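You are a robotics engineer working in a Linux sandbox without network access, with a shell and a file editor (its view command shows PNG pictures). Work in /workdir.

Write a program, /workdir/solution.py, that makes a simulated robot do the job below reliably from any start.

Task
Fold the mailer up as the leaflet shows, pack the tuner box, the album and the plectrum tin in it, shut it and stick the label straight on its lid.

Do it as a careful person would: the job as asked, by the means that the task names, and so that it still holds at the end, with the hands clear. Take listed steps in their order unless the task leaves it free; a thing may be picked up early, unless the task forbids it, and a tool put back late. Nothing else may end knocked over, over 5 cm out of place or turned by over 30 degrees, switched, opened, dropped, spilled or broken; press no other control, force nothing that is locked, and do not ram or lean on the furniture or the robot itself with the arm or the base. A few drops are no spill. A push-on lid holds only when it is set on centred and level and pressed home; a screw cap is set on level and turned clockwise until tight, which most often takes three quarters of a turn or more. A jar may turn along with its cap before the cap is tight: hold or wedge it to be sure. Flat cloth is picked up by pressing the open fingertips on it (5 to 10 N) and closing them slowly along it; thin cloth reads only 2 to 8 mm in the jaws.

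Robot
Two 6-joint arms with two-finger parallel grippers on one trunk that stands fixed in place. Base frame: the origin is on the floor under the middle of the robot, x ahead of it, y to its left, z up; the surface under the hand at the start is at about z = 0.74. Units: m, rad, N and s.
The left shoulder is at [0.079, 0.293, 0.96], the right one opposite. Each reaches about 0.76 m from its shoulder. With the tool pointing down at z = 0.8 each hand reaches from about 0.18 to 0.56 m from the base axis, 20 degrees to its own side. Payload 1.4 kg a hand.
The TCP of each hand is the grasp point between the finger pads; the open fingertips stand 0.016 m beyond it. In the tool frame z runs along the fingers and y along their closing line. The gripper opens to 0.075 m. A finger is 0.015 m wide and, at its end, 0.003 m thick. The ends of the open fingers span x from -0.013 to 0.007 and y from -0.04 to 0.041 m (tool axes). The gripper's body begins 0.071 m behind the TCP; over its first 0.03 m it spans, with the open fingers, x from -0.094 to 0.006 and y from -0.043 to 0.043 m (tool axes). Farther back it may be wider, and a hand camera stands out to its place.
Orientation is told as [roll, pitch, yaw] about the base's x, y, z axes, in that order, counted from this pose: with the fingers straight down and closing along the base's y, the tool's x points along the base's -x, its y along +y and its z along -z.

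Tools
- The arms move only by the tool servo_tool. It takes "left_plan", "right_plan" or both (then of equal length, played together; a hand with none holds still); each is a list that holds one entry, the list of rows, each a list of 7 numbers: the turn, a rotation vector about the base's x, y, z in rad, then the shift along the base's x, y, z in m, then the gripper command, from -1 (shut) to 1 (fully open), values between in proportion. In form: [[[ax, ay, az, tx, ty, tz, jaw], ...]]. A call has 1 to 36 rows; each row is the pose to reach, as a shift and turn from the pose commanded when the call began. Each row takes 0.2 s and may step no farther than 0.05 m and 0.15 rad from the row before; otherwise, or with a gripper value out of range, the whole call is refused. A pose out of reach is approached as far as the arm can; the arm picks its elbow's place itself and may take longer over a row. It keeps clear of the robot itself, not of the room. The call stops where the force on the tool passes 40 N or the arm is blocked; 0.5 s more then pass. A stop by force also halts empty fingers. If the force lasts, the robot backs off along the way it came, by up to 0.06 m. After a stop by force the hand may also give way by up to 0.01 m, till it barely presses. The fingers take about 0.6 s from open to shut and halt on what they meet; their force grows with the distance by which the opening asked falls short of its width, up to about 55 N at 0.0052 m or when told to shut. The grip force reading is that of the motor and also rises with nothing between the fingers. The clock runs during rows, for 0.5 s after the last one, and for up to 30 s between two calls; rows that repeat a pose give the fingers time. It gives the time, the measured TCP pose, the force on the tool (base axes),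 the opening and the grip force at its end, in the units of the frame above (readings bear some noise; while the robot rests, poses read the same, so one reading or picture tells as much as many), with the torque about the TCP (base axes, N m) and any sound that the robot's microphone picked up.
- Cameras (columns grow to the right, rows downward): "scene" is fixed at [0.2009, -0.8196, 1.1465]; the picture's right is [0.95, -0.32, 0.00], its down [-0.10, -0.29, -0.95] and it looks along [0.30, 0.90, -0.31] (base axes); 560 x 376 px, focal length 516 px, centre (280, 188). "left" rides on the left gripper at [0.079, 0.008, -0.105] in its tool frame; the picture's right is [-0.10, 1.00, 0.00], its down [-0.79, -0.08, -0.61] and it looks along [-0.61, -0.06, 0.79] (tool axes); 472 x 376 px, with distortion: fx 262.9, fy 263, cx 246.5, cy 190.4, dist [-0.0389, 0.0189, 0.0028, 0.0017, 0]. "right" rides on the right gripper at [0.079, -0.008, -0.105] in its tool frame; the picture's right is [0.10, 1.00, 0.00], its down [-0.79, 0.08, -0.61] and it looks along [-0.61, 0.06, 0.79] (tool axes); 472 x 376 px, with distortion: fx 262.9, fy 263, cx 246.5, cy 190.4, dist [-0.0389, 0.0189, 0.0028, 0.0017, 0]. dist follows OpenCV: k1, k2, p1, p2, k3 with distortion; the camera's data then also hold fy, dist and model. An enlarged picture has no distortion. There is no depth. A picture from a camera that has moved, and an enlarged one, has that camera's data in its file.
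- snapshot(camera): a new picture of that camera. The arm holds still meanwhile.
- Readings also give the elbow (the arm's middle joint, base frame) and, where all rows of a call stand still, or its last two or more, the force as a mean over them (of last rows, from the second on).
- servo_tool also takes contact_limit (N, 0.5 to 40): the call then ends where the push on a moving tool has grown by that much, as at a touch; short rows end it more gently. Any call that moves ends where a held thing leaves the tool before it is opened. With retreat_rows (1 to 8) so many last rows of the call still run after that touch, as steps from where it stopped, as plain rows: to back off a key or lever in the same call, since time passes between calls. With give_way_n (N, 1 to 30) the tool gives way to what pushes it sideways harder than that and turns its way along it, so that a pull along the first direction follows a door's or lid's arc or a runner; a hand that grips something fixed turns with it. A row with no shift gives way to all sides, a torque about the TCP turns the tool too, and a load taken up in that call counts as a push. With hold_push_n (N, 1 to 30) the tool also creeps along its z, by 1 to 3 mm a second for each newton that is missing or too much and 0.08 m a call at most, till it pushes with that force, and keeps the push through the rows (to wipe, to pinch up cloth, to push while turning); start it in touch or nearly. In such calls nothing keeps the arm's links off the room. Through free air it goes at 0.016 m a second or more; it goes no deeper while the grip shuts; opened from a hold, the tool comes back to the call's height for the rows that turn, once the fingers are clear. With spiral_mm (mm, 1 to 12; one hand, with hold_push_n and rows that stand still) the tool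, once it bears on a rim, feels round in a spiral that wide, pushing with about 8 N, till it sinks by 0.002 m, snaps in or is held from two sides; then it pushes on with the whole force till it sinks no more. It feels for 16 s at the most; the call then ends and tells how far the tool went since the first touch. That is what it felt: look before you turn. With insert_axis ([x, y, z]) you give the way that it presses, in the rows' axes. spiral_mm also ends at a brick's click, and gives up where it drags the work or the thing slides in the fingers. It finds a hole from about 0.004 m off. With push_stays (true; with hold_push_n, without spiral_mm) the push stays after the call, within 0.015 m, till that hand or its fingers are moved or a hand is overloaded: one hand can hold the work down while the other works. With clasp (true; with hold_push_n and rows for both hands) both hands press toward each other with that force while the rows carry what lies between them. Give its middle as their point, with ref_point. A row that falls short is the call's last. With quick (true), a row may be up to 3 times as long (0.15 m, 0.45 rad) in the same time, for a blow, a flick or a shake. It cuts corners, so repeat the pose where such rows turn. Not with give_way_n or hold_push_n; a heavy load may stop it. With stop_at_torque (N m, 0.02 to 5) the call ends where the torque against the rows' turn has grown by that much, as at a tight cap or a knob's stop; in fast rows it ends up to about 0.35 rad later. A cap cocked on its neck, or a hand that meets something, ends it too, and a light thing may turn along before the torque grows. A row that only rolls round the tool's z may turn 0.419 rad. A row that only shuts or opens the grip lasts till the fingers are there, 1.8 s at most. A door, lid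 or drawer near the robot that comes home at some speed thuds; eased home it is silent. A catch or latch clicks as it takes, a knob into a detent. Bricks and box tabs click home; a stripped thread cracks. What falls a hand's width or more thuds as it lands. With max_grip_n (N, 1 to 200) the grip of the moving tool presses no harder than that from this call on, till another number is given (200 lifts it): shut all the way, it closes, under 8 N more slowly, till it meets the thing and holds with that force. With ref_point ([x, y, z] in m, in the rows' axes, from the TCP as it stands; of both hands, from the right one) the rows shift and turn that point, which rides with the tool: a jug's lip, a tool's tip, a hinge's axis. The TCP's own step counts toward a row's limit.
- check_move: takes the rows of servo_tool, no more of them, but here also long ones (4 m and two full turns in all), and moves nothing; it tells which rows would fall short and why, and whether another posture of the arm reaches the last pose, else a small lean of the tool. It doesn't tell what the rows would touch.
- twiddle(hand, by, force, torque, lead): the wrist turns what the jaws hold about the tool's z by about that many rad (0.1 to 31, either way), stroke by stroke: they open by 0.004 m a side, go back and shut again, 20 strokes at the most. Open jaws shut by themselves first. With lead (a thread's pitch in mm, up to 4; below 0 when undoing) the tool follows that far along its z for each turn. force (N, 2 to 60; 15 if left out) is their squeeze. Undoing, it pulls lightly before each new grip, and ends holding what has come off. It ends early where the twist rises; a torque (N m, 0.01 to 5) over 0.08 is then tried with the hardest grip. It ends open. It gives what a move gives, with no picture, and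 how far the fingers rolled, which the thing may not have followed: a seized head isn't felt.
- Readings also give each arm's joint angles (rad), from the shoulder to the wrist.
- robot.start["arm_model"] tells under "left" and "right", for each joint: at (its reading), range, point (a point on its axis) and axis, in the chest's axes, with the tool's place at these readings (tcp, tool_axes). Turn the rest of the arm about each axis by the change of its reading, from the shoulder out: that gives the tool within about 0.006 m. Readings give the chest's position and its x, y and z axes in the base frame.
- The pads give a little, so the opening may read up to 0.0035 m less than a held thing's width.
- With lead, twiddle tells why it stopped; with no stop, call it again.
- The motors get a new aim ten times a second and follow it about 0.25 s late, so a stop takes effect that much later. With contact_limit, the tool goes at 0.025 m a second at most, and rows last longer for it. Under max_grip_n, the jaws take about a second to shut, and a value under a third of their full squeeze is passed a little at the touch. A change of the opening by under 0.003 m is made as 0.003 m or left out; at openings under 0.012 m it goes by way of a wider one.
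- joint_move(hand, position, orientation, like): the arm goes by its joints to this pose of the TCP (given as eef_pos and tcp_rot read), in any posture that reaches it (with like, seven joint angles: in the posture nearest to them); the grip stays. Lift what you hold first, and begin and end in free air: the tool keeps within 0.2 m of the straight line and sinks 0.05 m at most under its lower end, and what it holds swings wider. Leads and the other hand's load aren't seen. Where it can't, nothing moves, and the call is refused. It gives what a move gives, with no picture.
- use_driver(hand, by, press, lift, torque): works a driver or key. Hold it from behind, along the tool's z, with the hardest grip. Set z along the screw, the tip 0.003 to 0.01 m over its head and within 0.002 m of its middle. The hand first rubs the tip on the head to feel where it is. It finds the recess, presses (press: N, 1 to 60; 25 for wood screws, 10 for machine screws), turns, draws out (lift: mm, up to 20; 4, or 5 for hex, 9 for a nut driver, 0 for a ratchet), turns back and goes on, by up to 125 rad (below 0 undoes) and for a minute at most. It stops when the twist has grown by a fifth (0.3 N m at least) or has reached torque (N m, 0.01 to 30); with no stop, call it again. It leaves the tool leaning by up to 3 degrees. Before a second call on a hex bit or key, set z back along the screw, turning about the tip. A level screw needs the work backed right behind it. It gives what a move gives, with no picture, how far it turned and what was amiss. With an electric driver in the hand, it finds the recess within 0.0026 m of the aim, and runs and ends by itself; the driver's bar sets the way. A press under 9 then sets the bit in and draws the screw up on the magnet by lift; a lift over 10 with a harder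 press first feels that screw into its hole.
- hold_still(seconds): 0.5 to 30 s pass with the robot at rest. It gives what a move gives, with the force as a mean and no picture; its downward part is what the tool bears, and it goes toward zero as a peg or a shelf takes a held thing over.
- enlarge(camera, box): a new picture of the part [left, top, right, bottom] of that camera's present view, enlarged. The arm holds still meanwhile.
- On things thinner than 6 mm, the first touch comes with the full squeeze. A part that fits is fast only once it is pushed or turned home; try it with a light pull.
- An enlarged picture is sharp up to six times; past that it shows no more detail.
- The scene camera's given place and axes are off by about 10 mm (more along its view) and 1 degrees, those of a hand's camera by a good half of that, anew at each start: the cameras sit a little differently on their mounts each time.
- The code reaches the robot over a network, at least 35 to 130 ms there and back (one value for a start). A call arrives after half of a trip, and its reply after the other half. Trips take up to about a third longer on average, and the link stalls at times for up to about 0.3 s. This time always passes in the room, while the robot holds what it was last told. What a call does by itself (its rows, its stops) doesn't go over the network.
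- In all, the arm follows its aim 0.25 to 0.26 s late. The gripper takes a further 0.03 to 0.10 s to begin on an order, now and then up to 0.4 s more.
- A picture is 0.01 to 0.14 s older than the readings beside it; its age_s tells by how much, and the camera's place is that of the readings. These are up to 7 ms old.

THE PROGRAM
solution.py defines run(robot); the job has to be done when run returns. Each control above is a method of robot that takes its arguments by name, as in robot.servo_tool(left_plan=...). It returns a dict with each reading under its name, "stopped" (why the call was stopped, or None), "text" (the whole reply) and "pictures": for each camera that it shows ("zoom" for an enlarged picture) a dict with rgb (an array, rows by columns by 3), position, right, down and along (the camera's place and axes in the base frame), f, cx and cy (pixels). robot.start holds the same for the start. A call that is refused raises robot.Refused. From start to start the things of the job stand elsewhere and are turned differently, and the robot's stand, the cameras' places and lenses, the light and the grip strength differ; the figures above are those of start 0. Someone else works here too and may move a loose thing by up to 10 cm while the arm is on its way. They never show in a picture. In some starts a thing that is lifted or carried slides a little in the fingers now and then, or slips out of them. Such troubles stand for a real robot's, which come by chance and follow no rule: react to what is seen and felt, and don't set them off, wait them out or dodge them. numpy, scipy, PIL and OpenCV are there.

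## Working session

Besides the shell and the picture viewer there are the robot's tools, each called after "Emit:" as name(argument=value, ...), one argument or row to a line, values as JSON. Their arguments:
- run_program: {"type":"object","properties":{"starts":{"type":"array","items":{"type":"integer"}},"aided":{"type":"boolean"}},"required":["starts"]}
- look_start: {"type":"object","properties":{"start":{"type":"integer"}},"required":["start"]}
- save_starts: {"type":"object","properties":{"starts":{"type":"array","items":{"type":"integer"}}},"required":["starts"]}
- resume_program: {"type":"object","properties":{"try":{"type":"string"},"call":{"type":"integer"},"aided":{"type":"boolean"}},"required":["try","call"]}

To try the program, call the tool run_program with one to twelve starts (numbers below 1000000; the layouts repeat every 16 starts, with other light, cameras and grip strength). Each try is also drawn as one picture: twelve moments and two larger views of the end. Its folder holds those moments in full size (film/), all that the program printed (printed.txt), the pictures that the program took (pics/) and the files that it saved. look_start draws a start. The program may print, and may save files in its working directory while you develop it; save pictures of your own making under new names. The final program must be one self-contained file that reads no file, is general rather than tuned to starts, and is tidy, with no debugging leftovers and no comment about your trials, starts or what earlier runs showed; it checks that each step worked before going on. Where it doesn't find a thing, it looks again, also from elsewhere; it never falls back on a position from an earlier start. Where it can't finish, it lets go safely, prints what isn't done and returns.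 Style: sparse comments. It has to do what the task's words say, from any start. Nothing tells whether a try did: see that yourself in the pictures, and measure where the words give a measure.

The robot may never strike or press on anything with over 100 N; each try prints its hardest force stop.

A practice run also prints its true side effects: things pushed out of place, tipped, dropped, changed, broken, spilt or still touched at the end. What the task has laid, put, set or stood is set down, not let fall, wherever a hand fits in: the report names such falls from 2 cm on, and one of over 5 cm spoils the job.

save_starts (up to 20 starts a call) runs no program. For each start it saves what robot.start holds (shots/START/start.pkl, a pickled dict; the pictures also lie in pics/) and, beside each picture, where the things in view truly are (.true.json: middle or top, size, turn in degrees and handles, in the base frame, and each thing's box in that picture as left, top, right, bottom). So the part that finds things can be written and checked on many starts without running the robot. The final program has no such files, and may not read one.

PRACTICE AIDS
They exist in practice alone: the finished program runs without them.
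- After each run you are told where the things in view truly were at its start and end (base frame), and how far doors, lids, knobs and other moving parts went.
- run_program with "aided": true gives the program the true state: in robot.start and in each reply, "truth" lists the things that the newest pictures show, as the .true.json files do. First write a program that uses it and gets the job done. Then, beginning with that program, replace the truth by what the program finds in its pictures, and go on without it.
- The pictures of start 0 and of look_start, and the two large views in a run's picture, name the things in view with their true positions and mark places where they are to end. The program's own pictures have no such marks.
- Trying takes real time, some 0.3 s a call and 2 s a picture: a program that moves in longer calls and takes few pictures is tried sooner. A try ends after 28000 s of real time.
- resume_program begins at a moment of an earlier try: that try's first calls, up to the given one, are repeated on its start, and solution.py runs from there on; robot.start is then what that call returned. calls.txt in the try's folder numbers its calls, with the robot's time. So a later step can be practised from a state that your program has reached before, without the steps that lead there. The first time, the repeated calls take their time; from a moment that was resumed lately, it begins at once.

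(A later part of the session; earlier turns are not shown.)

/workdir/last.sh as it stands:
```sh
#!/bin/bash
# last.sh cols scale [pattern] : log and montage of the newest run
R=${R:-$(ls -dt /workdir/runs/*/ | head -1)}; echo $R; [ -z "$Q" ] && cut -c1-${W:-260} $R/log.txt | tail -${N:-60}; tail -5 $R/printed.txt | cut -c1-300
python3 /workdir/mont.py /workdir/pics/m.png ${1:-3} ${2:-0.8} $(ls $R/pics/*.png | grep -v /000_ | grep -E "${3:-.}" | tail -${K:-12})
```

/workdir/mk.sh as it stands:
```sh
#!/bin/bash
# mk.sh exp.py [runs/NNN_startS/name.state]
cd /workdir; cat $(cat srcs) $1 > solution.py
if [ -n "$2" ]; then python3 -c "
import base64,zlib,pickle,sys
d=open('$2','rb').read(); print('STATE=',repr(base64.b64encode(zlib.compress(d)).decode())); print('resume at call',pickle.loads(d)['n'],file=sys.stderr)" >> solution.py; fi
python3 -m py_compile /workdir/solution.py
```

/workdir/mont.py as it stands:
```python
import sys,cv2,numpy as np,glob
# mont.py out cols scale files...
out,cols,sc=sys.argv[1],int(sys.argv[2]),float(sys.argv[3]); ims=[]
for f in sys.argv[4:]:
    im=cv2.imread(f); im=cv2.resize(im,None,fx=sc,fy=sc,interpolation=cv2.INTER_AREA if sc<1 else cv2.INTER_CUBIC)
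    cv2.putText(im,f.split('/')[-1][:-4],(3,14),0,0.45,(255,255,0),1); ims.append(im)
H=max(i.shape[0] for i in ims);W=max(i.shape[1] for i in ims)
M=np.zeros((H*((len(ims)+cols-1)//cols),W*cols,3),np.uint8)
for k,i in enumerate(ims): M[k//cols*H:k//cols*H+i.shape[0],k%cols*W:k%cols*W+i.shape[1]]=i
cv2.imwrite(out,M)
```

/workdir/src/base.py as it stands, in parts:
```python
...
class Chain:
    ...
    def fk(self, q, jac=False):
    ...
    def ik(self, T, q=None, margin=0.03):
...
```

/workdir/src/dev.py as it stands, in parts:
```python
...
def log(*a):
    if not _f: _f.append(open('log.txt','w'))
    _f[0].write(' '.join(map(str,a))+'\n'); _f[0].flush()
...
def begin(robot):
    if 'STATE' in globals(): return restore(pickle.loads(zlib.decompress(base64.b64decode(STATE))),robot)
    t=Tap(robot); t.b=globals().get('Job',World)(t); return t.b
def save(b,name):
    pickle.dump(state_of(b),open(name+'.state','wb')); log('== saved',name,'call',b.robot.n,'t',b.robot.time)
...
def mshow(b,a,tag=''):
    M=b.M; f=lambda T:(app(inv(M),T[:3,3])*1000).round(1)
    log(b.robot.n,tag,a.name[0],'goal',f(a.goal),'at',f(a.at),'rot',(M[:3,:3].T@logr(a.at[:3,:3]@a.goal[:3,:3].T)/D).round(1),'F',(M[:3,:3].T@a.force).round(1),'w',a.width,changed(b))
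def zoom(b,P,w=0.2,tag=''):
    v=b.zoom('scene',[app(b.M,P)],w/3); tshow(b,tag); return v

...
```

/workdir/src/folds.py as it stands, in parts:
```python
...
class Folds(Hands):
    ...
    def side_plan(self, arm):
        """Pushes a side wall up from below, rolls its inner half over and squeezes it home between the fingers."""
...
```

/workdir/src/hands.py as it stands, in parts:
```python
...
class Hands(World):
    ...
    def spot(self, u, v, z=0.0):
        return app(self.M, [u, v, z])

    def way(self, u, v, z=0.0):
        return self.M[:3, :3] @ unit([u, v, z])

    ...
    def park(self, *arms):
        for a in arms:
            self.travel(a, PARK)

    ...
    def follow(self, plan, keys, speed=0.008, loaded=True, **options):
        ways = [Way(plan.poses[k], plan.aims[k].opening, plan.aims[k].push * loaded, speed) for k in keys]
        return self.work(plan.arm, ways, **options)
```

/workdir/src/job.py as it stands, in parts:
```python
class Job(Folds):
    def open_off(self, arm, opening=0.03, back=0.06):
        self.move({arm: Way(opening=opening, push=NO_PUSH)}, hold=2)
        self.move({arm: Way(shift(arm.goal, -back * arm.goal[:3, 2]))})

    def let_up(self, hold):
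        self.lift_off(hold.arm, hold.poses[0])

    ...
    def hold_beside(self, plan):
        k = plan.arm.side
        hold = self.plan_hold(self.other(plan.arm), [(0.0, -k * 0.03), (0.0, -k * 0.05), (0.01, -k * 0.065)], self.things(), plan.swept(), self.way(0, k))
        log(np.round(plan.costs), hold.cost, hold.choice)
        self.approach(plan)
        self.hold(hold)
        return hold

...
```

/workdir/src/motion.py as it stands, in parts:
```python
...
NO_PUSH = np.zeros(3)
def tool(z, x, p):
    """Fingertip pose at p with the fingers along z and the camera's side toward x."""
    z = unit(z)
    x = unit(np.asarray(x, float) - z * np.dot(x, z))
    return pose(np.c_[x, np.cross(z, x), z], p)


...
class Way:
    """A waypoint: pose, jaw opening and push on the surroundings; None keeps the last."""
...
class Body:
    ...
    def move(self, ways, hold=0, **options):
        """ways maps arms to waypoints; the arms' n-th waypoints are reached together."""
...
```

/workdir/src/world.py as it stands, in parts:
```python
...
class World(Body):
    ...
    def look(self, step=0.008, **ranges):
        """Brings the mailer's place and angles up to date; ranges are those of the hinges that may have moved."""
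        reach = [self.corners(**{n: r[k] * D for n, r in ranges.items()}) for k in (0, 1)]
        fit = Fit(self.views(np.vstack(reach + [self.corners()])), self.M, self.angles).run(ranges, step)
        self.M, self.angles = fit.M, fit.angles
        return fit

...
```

View /workdir/pics/m.png

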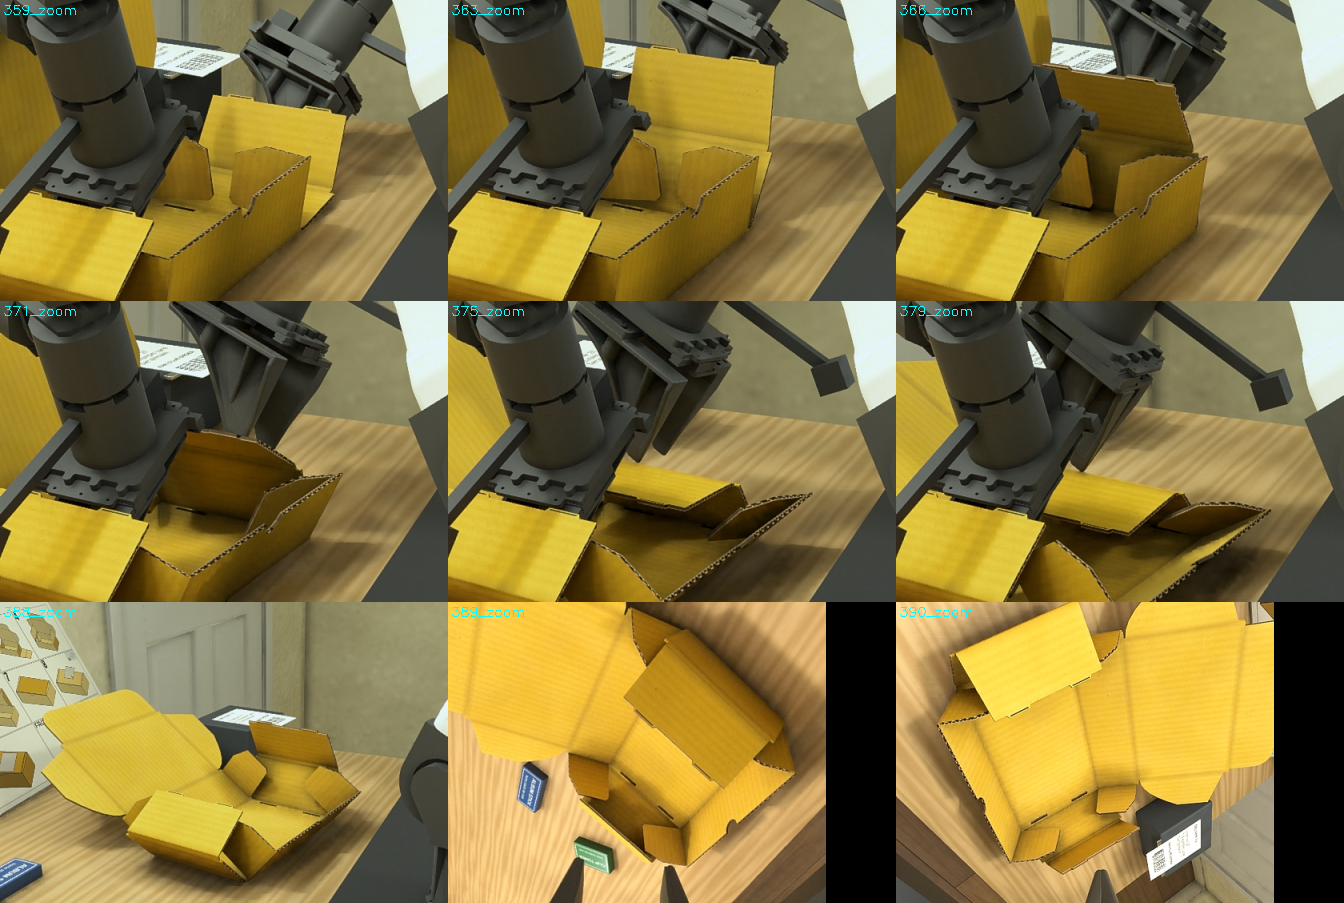

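```bash
cd /workdir
cat > exp/e35.py <<'E'
def run(robot):
    b=begin(robot); L,R=b.left,b.right; arm=L; k=1
    plan=b.side_plan(arm); hold=b.hold_beside(plan)
    b.follow(plan,range(1,17),0.005); mshow(b,arm,'rolled')
    b.follow(plan,[17,18],0.005,max_grip_n=8); b.move({arm:Way()},hold=4); mshow(b,arm,'crimp')
    b.let_up(hold); b.park(R); zoom(b,(0,0.1,0.05),0.35); save(b,'crimp')
    e=plan.poses[18][:3,3]-arm.chain.fk(plan.Q[18])[:3,3]
    def P(u,z,th): 
        zz=b.way(np.sin(th*D),0,-np.cos(th*D)); return tool(zz,b.way(-1,0),b.spot(u,0.1045,z)+e)
    for u,z,th in ((0.0,0.028,30),(0.015,0.026,42)):
        T=P(u,z,th); log(arm.chain.ik(T,arm.q)); b.move({arm:Way(T,push=NO_PUSH,speed=0.005)}); mshow(b,arm,'lean')
    zoom(b,(0,0.1,0.05),0.35)
    for z,f in ((0.018,0),(0.012,4),(0.01,10),(0.009,16),(0.008,22),(0.008,27)):
        b.move({arm:Way(P(0.015,z,42),push=-f*Z,speed=0.003)},hold=2); mshow(b,arm,'press')
    zoom(b,(0,0.1,0.05),0.35)
    b.move({arm:Way(P(0.015,0.014,42),push=NO_PUSH)},max_grip_n=200)
    b.open_off(arm,0.025); zoom(b,(0,0.1,0.05),0.35)
E
./mk.sh exp/e35.py runs/047_start3/stood.state
```

```text
resume at call 253
```

Emit:
resume_program(
  try="047_start3",
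  call=253,
  aided=true,
)

```text
start 3: the program ran to its end; ended at 646 s after 33 calls; force stops 0; side effects: ml box left side is still touched; ml box left inner is still touched; ml box front is still touched; picture: runs/050_start3/film.png
truly, at the start (base frame, m): mailer middle [0.364, -0.008, 0.741], turned -90.0 degrees; tuner box middle [0.432, 0.293, 0.749], turned 22.0 degrees; mailer inside top [0.368, -0.008, 0.743], turned -90.0 degrees; album middle [0.573, 0.24, 0.748], turned 86.0 degrees; plectrum tin middle [0.256, 0.31, 0.748], turned -111.0 degrees; label middle [0.484, -0.266, 0.815], turned -97.0 degrees; mailer front wall middle [0.266, -0.007, 0.741], turned to 0.0 degrees (shut 90.0, open 0.0); mailer right front ear middle [0.266, -0.142, 0.741], turned to -0.0 degrees (shut 90.0, open 0.0); mailer left inner wall middle [0.365, 0.201, 0.741], turned to 0.0 degrees (shut 90.0, open 0.0); mailer right outer wall middle [0.362, -0.148, 0.741], turned to 0.0 degrees (shut 90.0, open 0.0); mailer left wall top middle [0.365, 0.167, 0.741], turned to 0.0 degrees (shut 90.0, open 0.0); mailer right wall top middle [0.362, -0.183, 0.741], turned to 0.0 degrees (shut 90.0, open 0.0); mailer left outer wall middle [0.365, 0.132, 0.741], turned to 0.0 degrees (shut 90.0, open 0.0); mailer left front ear middle [0.268, 0.128, 0.741], turned to -0.0 degrees (shut 90.0, open 0.0); mailer right inner wall middle [0.362, -0.217, 0.741], turned to 0.0 degrees (shut 90.0, open 0.0); mailer back wall middle [0.462, -0.009, 0.741], turned to -0.0 degrees (shut 90.0, open 0.0)
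truly, at the end (base frame, m): mailer middle [0.368, 0.027, 0.768], turned -93.0 degrees; tuner box middle [0.432, 0.293, 0.749], turned 22.0 degrees; mailer inside top [0.372, 0.026, 0.769], turned -93.0 degrees; album middle [0.573, 0.24, 0.748], turned 86.0 degrees; plectrum tin middle [0.256, 0.31, 0.748], turned -111.0 degrees; mailer left front ear middle [0.335, 0.128, 0.817], turned to 89.5 degrees (shut 90.0, open 0.0); mailer left outer wall middle [0.375, 0.13, 0.813], turned to 89.4 degrees (shut 90.0, open 0.0); mailer left inner wall middle [0.375, 0.115, 0.817], turned to 113.3 degrees (shut 90.0, open 0.0); mailer left wall top middle [0.377, 0.123, 0.846], turned to 49.6 degrees (shut 90.0, open 0.0); mailer left back ear middle [0.414, 0.125, 0.811], turned to 89.5 degrees (shut 90.0, open 0.0); mailer front wall middle [0.3, 0.025, 0.803], turned to 83.2 degrees (shut 90.0, open 0.0); mailer back wall middle [0.439, 0.02, 0.794], turned to 86.2 degrees (shut 90.0, open 0.0); mailer left lid wing middle [0.456, 0.126, 0.906], turned to -1.3 degrees (shut 90.0, open 0.0); mailer lid middle [0.45, 0.007, 0.889], turned to 0.7 degrees (shut 90.0, open 0.0); mailer right front ear middle [0.325, -0.083, 0.79], turned to 85.3 degrees (shut 90.0, open 0.0); mailer right back ear middle [0.404, -0.082, 0.783], turned to 91.2 degrees (shut 90.0, open 0.0)
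truly, parts that move: mailer front wall turns from 90 (shut) to 0 (open) degrees: 0 at the start, 0 to 83.2 on the way, 83.2 at the end; mailer right front ear turns from 90 (shut) to 0 (open) degrees: -0 at the start, -0 to 85.5 on the way, 85.3 at the end; mailer left inner wall turns from 90 (shut) to 0 (open) degrees: 0 at the start, 0 to 130.2 on the way, 113.3 at the end; mailer right outer wall turns from 90 (shut) to 0 (open) degrees: 0 at the start, 0 to 0.1 on the way, 0.1 at the end; mailer left wall top turns from 90 (shut) to 0 (open) degrees: 0 at the start, -1.6 to 60.8 on the way, 49.6 at the end; mailer right wall top turns from 90 (shut) to 0 (open) degrees: 0 at the start, -0.8 to 0 on the way, -0.7 at the end; mailer left outer wall turns from 90 (shut) to 0 (open) degrees: 0 at the start, 0 to 90.5 on the way, 89.4 at the end; mailer left front ear turns from 90 (shut) to 0 (open) degrees: -0 at the start, -0 to 90 on the way, 89.5 at the end
```

```bash
cd /workdir && N=120 W=250 K=4 ./last.sh 2 1 zoom | grep -v travel
```

```text
/workdir/runs/050_start3/
[4. 4. 4. 4. 3. 3. 2. 2. 2. 2. 3. 2. 2. 1. 1. 1. 0. 0. 0.] 2.499404013422291 0
   sight left 0.57 [-5.   4.6  0.6]
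266 rolled l goal [-13.5  98.3  30.8] at [-19.6  91.8  30.3] rot [-1.7  1.4 -0.6] F [-3.2  0.3  6.4] w 0.0302 {'fear_l': 89.9, 'inner_l': 130.2, 'outer_l': 90.4, 'top_l': 16.7, 'bear_l': 90.0, 'back': 88.7, 'bear_r': 91.5, 'front': 81.7, 'fear_r': 85
268 crimp l goal [-13.5 108.7  22.4] at [-18.9 102.4  21.7] rot [-1.   0.9 -0.9] F [-3.6 -2.1  6. ] w 0.0112 {'inner_l': 123.9, 'top_l': 52.4}
    272  {'inner_l': 119.9, 'top_l': 59.6, 'front': 83.0, 'wing_l': -1.3, 'lid': 1.2} ([0.377, 0.008, 0.742], -97.0, 0)
== saved crimp call 272 t 630.1
(array([ 0.60092834,  0.36914099,  2.30383888, -0.00143847,  1.81052581,  0.43719668]), np.float64(1.9585330540412346e-05))
273 lean l goal [ -5.5 108.5  28.6] at [-12.6 107.4  25.9] rot [-0.2  1.7 -0.6] F [ 1.  -0.3 -1. ] w 0.0086 {}
(array([ 0.63516668,  0.3777789 ,  2.45487725, -0.35180364,  1.9152739 ,  0.40991261]), np.float64(7.332446863127558e-07))
274 lean l goal [  9.5 108.5  26.6] at [  3.5 106.4  25.3] rot [-0.3  1.3 -0.9] F [-2.6  0.7  7.5] w 0.009 {}
    275  {} ([0.397, 0.008, 0.746], -98.0, 4)
276 press l goal [  9.5 108.5  18.6] at [ 10.7 105.5  21.7] rot [-0.2 -0.7 -0.7] F [-3.   0.8  8.6] w 0.0086 {}
277 press l goal [  9.5 108.5  12.6] at [ 14.2 104.2  22. ] rot [-0.5 -1.9 -0.6] F [-5.4  1.4 18. ] w 0.0086 {}
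278 press l goal [  9.5 108.5  10.6] at [ 14.6 102.9  20.8] rot [-0.8 -2.3 -0.7] F [-7.9  1.9 25. ] w 0.0086 {}
279 press l goal [  9.5 108.5   9.6] at [ 11.6 103.8  17.8] rot [-0.7 -1.7 -0.8] F [-6.6  1.3 28.7] w 0.0086 {}
  !! call 280 left hand out of reach, approached as far as the arm can: row 1 (row 1: the arm would meet the robot's body; short by 0.006 m and 0.017 rad)
280 press l goal [ 13.4 102.7  19.5] at [ 13.4 102.7  19.5] rot [0. 0. 0.] F [-6.5  1.5 31.5] w 0.0086 {}
  !! call 281 left hand out of reach, approached as far as the arm can: row 9 (row 9: the arm would meet the robot's body; short by 0.015 m and 0.052 rad)
281 press l goal [16.9 99.9 23. ] at [16.9 99.9 23. ] rot [0. 0. 0.] F [-10.2   3.3  29.3] w 0.0086 {'inner_l': 118.8, 'top_l': 60.8}
    282  {} ([0.404, 0.006, 0.741], -98.0, 0)
    286  {'outer_l': 89.4, 'inner_l': 113.3, 'top_l': 49.6, 'back': 86.3} ([0.369, 0.026, 0.768], -93.0, 8)
```

View /workdir/pics/m.png

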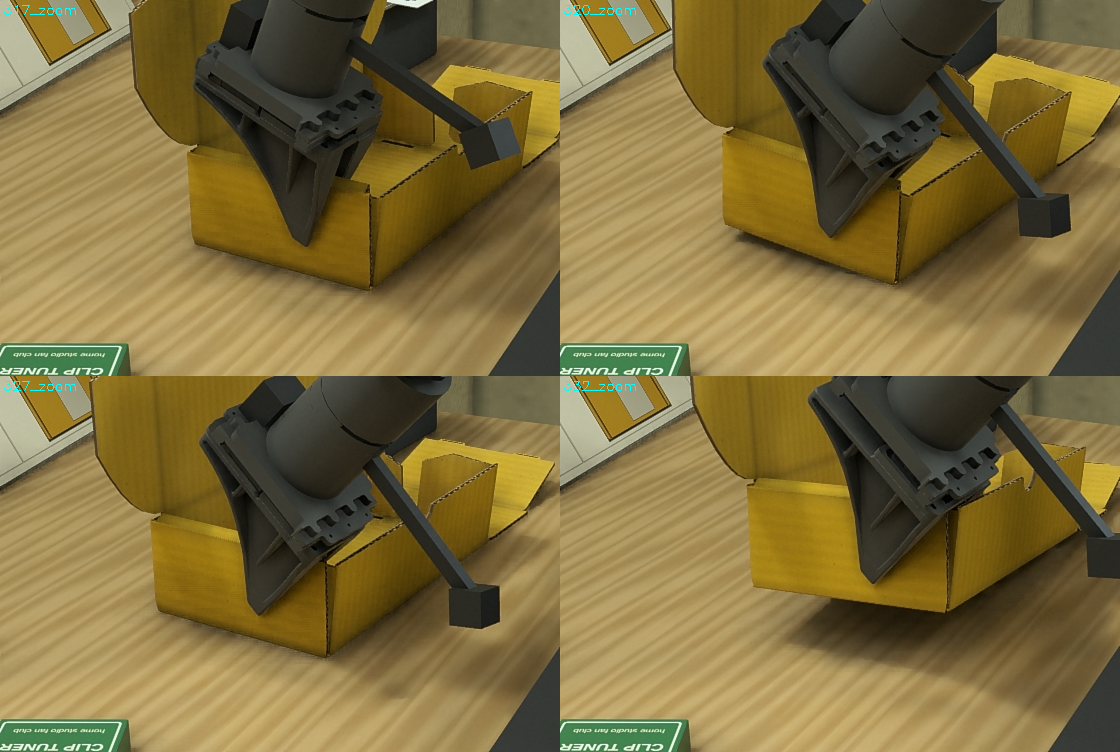

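```bash
cd /workdir && cat srcs && wc -l src/*.py && cat mk.sh last.sh
```

```text
src/base.py src/motion.py src/vision.py src/fit.py src/plan.py src/world.py src/hands.py src/folds.py src/job.py src/dev.py
   91 src/base.py
  127 src/dev.py
  109 src/fit.py
  201 src/folds.py
  124 src/hands.py
  139 src/job.py
  218 src/motion.py
  200 src/plan.py
  300 src/vision.py
  165 src/world.py
 1674 total
#!/bin/bash
# mk.sh exp.py [runs/NNN_startS/name.state]
cd /workdir; cat $(cat srcs) $1 > solution.py
if [ -n "$2" ]; then python3 -c "
import base64,zlib,pickle,sys
d=open('$2','rb').read(); print('STATE=',repr(base64.b64encode(zlib.compress(d)).decode())); print('resume at call',pickle.loads(d)['n'],file=sys.stderr)" >> solution.py; fi
python3 -m py_compile /workdir/solution.py
#!/bin/bash
# last.sh cols scale [pattern] : log and montage of the newest run
R=${R:-$(ls -dt /workdir/runs/*/ | head -1)}; echo $R; [ -z "$Q" ] && cut -c1-${W:-260} $R/log.txt | tail -${N:-60}; tail -5 $R/printed.txt | cut -c1-300
python3 /workdir/mont.py /workdir/pics/m.png ${1:-3} ${2:-0.8} $(ls $R/pics/*.png | grep -v /000_ | grep -E "${3:-.}" | tail -${K:-12})
```

```bash
cd /workdir && cat src/base.py src/motion.py
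```

```text
import re

import numpy as np
import cv2
from scipy.spatial.transform import Rotation as Rot
from scipy.optimize import least_squares

X, Y, Z = np.eye(3)
DOWN = np.diag([-1.0, 1.0, -1.0])
D = np.pi / 180


def rv(v):
    return cv2.Rodrigues(np.asarray(v, float))[0]


def logr(R):
    return Rot.from_matrix(R).as_rotvec()


def unit(v):
    v = np.asarray(v, float)
    return v / np.linalg.norm(v)


def pose(R, p):
    T = np.eye(4)
    T[:3, :3], T[:3, 3] = R, p
    return T


def inv(T):
    return pose(T[:3, :3].T, -T[:3, :3].T @ T[:3, 3])


def app(T, P):
    return np.asarray(P, float) @ T[:3, :3].T + T[:3, 3]


def turn(axis, point, angle):
    R = rv(np.asarray(axis, float) * angle)
    return pose(R, np.asarray(point, float) - R @ point)


class Chain:
    """Forward and inverse kinematics of one arm."""

    def __init__(self, model, chest):
        self.idx = [i for i, a in enumerate(model["axis"]) if np.linalg.norm(a) > 0.5]
        self.axis = [unit(model["axis"][i]) for i in self.idx]
        self.point = [np.array(model["point"][i]) + chest for i in self.idx]
        self.q0 = np.array(model["at"])[self.idx]
        self.lo, self.hi = np.array(model["range"])[self.idx].T
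        U, _, V = np.linalg.svd(np.array(model["tool_axes"]).T)
        self.T0 = pose(U @ V, np.array(model["tcp"]) + chest)

    def fk(self, q, jac=False):
        T, axes, points = np.eye(4), [], []
        for a, p, d in zip(self.axis, self.point, q - self.q0):
            axes.append(T[:3, :3] @ a)
            points.append(app(T, p))
            T = T @ turn(a, p, d)
        T = T @ self.T0
        if not jac:
            return T
        axes, points = np.array(axes), np.array(points)
        return T, np.vstack([np.cross(axes, T[:3, 3] - points).T, axes.T]), points

    def batch(self, Q):
        """Turns, tip places, joint points and joint axes for many postures."""
        R, t, points, axes = np.eye(3)[None], np.zeros((len(Q), 3)), [], []
        for a, p, d in zip(self.axis, self.point, (Q - self.q0).T[..., None, None]):
            K = np.array([[0, -a[2], a[1]], [a[2], 0, -a[0]], [-a[1], a[0], 0]])
            points.append(R @ p + t)
            R = R @ (np.eye(3) + np.sin(d) * K + (1 - np.cos(d)) * (K @ K))
            axes.append(R @ a)
            t = points[-1] - R @ p
        return R @ self.T0[:3, :3], R @ self.T0[:3, 3] + t, np.stack(points, 1), np.stack(axes, 1)

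    def ik(self, T, q=None, margin=0.03):
        q = (self.q0 if q is None else q).copy()
        w = np.array([1, 1, 1, 0.2, 0.2, 0.2])
        for _ in range(60):
            F, J, _ = self.fk(q, True)
            e = w * np.r_[T[:3, 3] - F[:3, 3], logr(T[:3, :3] @ F[:3, :3].T)]
            if np.linalg.norm(e) < 2e-5:
                break
            J = J * w[:, None]
            dq = np.linalg.solve(J.T @ J + (1e-5 + 0.02 * np.linalg.norm(e)) * np.eye(6), J.T @ e)
            q = np.clip(q + dq / max(1, np.abs(dq).max() / 0.4), self.lo + margin, self.hi - margin)
        return q, np.linalg.norm(e)


SIDES = ("left", "right")
LAG = np.array([0.006, 0.028, 0.019, 0.025, 0.021, 0.020])  # rad a joint trails by friction
KP = np.array([80.0, 80.0, 80.0, 10.0, 10.0, 10.0])  # N m / rad
SAG = np.array([0, 0, 0.14, 0.33, 0.06, 0]) * D  # rad / N m
FLEX = np.array([0.12, 0.1, 0.08, 0.25, 0.4, 0]) * D  # rad / N m under a push
LASH = np.array([0.13, 0.1, 0.06, 0.1, 0.12, 0.25]) * D
TIP = 0.016
NO_PUSH = np.zeros(3)


def tool(z, x, p):
    """Fingertip pose at p with the fingers along z and the camera's side toward x."""
    z = unit(z)
    x = unit(np.asarray(x, float) - z * np.dot(x, z))
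    return pose(np.c_[x, np.cross(z, x), z], p)


def shift(T, d):
    return pose(T[:3, :3], T[:3, 3] + d)


def blend(A, B, t):
    w = logr(B[:3, :3] @ A[:3, :3].T)
    return pose(rv(w * t) @ A[:3, :3], A[:3, 3] + t * (B[:3, 3] - A[:3, 3]))


def gap(A, B):
    return np.linalg.norm(A[:3, 3] - B[:3, 3]), np.linalg.norm(logr(A[:3, :3] @ B[:3, :3].T))


TO_TIP = pose(np.eye(3), [0, 0, TIP])


class Arm:
    """One arm. Poses are those of the fingertips; at and goal are true ones, cmd is the motors' own."""

    def __init__(self, name, start):
        self.name = name
        self.side = 1 if name == "left" else -1
        self.chain = Chain(start["arm_model"][name], np.array(start["chest position"]))
        self.chain.T0 = self.chain.T0 @ TO_TIP
        self.zero = np.zeros(6)  # joint zero errors
        self.mount = np.zeros(6)  # camera mount error
        self.lead = np.zeros(6)  # how far each joint's friction is taken up, -1 to 1
        self.push = NO_PUSH
        self.lever = np.zeros(3)  # where on the hand the push acts
        self.read(start)
        self.opening = self.width
        self.rebase()

    def bend(self, q, lead):
        """What sag and backlash add to the joint readings."""
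        T, J, p = self.chain.fk(q, True)
        masses = [(1.0, (p[2] + p[3]) / 2, 3), (0.5, p[4], 4), (0.4, p[5], 5), (0.7, app(T, [-0.04, 0, -0.12]), 6)]
        load = [sum(m * 9.8 * np.cross(c - p[j], -Z) @ J[3:, j] for m, c, k in masses if k > j) for j in range(6)]
        return SAG * load - LASH * np.clip(lead, -1, 1) - FLEX * self.torques(T, J)

    def torques(self, T, J):
        return J.T @ np.r_[self.push, np.cross(T[:3, :3] @ self.lever, self.push)]

    def read(self, r):
        R = Rot.from_euler("xyz", r[self.name + "_tcp_rot"]).as_matrix() @ DOWN
        self.reported = pose(R, r[self.name + "_eef_pos"]) @ TO_TIP
        q = np.array(r[self.name + "_joint angles"])[self.chain.idx]
        self.q_motor = self.chain.ik(self.reported, q, 0)[0]
        self.q = self.q_motor + self.zero + self.bend(self.q_motor, self.lead)
        self.at = self.chain.fk(self.q)
        self.force = np.array(r[self.name + "_ft_force"])
        self.width = r[self.name + "_width"]

    def rebase(self, cmd=None):
        self.cmd, self.goal, self.q_goal = self.reported if cmd is None else cmd, self.at, self.q
        self.lead, self.push = np.zeros(6), NO_PUSH

    def rest(self, keep_turn=True):
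        """Takes the place where the tips have met something as the goal."""
        self.goal = pose((self.goal if keep_turn else self.at)[:3, :3], self.at[:3, 3])
        self.q_goal, self.lead = self.chain.ik(self.goal, self.q)[0], np.zeros(6)

    def command(self, T, push):
        """The command that brings the tips to T, allowing for friction and for the push wanted."""
        q, _ = self.chain.ik(T, self.q_goal)
        self.lead = np.clip(self.lead + (q - self.q_goal) / 0.003, -1, 1)
        self.goal, self.q_goal, self.push = T, q, push
        return self.aim()

    def aim(self):
        T, J, _ = self.chain.fk(self.q_goal, True)
        q = self.q_goal - self.zero - self.bend(self.q_goal, self.lead) + LAG * self.lead + self.torques(T, J) / KP
        return self.chain.fk(np.clip(q, self.chain.lo + 0.015, self.chain.hi - 0.015))

    def correction(self):
        e = np.clip(self.q_goal - self.q, -0.03, 0.03)
        ahead = self.lead * LAG
        new = np.where(e * ahead > 0, ahead + e, np.sign(e) * LAG * 0.8)
        self.lead = np.where(np.abs(e) > [0.0012, 0.002, 0.002, 0.004, 0.004, 0.008], new, ahead) / LAG
        return self.aim()

    def solids(self, q=None, width=None):
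        """Convex pieces that make up the hand, then those of the arm."""
        T, _, p = self.chain.fk(self.q if q is None else q, True)
        hand = [app(T, s) for s in hand_solids(self.width if width is None else width)]
        links = [(p[0] - 0.03 * Z, p[1], 0.05), (p[1], p[2], 0.045), (p[2], p[3], 0.045), (p[3], p[4], 0.042), (p[4], p[5], 0.04)]
        return hand, [np.vstack([a + r * BALL, b + r * BALL]) for a, b, r in links]


def slab(x0, x1, y0, y1, z):
    return [(x, y, z) for x in (x0, x1) for y in (y0, y1)]


BALL = np.array([unit(np.subtract(p, 1)) for p in np.ndindex(3, 3, 3) if p != (1, 1, 1)])
FINGER = [(0, -0.006, 0.003), (-0.027, -0.031, 0.008), (-0.051, -0.052, 0.018), (-0.067, -0.094, 0.026), (-0.085, -0.094, 0.029)]


def hand_solids(width):
    out = []
    for s in (-1, 1):
        cuts = [slab(x, 0.006, s * width / 2, s * (width / 2 + t), z) for z, x, t in FINGER]
        out += [a + b for a, b in zip(cuts, cuts[1:])]
    half = max(0.046, width / 2 + 0.03)
    out.append(slab(-0.098, 0.006, -half, half, -0.085) + slab(-0.098, 0.006, -0.046, 0.046, -0.11))
    out.append(slab(-0.095, -0.014, -0.03, 0.03, -0.11) + slab(-0.075, -0.014, -0.03, 0.03, -0.17))
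    out.append(slab(-0.02, 0.11, -0.02, 0.02, -0.115) + slab(-0.02, 0.11, -0.02, 0.02, -0.15))
    return [np.array(s) for s in out]


class Way:
    """A waypoint: pose, jaw opening and push on the surroundings; None keeps the last."""

    def __init__(self, T=None, opening=None, push=None, speed=0.03):
        self.T, self.opening, self.push, self.speed = T, opening, push, speed


class Body:
    """Both arms, moved by waypoints."""

    def __init__(self, robot):
        self.robot = robot
        self.arms = {h: Arm(h, robot.start) for h in SIDES}
        self.left, self.right = self.arms["left"], self.arms["right"]
        self.reply = robot.start

    def send(self, rows, **options):
        count = len(next(iter(rows.values())))
        for a in range(0, count, 36):
            plans, first = {}, {h: self.arms[h].cmd for h in rows}
            for h, part in rows.items():
                arm, part = self.arms[h], part[a:a + 36]
                C = arm.cmd @ inv(TO_TIP)
                plans[h + "_plan"] = [[
                    [*map(float, logr(T[:3, :3] @ C[:3, :3].T)), *map(float, (T @ inv(TO_TIP) - C)[:3, 3]),
                     float(np.clip(w / 0.0375 - 1, -1, 1))] for T, w in part]]
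                arm.cmd = part[-1][0]
            self.reply = self.robot.servo_tool(**plans, **options)
            for arm in self.arms.values():
                arm.read(self.reply)
            short = re.findall(r"(left|right) hand out of reach.*?\(row (\d+):.*?short by ([\d.]+) m", self.reply["text"])
            let_go = re.search(r"row (\d+).*left the tool", self.reply["stopped"] or "")
            if let_go:
                for h in rows:
                    self.arms[h].cmd = self.arms[h].reported
                done = a + min(int(let_go[1]), count - a - 1)
                return self.play({h: part[done:] for h, part in rows.items()}, **options)
            if self.reply["stopped"]:
                for h in rows:
                    self.arms[h].rebase()
                return False
            if short:
                k = min(int(row) for _, row, _ in short)
                for h in rows:
                    A, B = (first[h], *[T for T, _ in rows[h][a:]])[k - 1:k + 1]
                    left = sum(float(d) for g, row, d in short if g == h and int(row) == k)
                    self.arms[h].rebase(blend(B, A, min(1.0, left / (gap(A, B)[0] + 1e-6))))
                return False
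        return True

    def play(self, rows, **options):
        """Sends commands, with rows put in where a step would be too long."""
        last = {h: self.arms[h].cmd for h in rows}
        out = {h: [] for h in rows}
        for i in range(len(next(iter(rows.values())))):
            steps = [gap(last[h] @ inv(TO_TIP), rows[h][i][0] @ inv(TO_TIP)) for h in rows]
            n = int(max(max(d / 0.047, a / 0.14) for d, a in steps)) + 1
            for h in rows:
                T, w = rows[h][i]
                out[h] += [(blend(last[h], T, (k + 1) / n), w) for k in range(n)]
                last[h] = T
        return self.send(out, **options)

    def move(self, ways, hold=0, **options):
        """ways maps arms to waypoints; the arms' n-th waypoints are reached together."""
        ways = {a: w if isinstance(w, list) else [w] for a, w in ways.items()}
        rows = {a.name: [] for a in ways}
        for i in range(max(map(len, ways.values()))):
            legs, n = {}, 1
            for a, ws in ways.items():
                w = ws[i] if i < len(ws) else Way()
                T = a.goal if w.T is None else w.T
                push = a.push if w.push is None else np.asarray(w.push, float)
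                d, ang = gap(a.goal, T)
                n = max(n, int(np.ceil(max(d / w.speed, ang / 0.12, np.linalg.norm(push - a.push) / 3) - 1e-6)))
                legs[a] = (a.goal, T, a.push, push, a.opening)
                a.opening = a.opening if w.opening is None else w.opening
            for a, (A, B, f, g, was) in legs.items():
                for t in np.arange(1, n + 1) / n:
                    rows[a.name].append((a.command(blend(A, B, t), f + t * (g - f)), was + t * (a.opening - was)))
        for h in rows:
            rows[h] += rows[h][-1:] * hold
        return self.play(rows, **options)

    def settle(self, *arms, tol=0.0012, tries=3):
        for _ in range(tries):
            off = [a for a in arms if gap(a.at, a.goal)[0] > tol]
            if not off:
                break
            self.play({a.name: [(a.correction(), a.opening)] for a in off})
```

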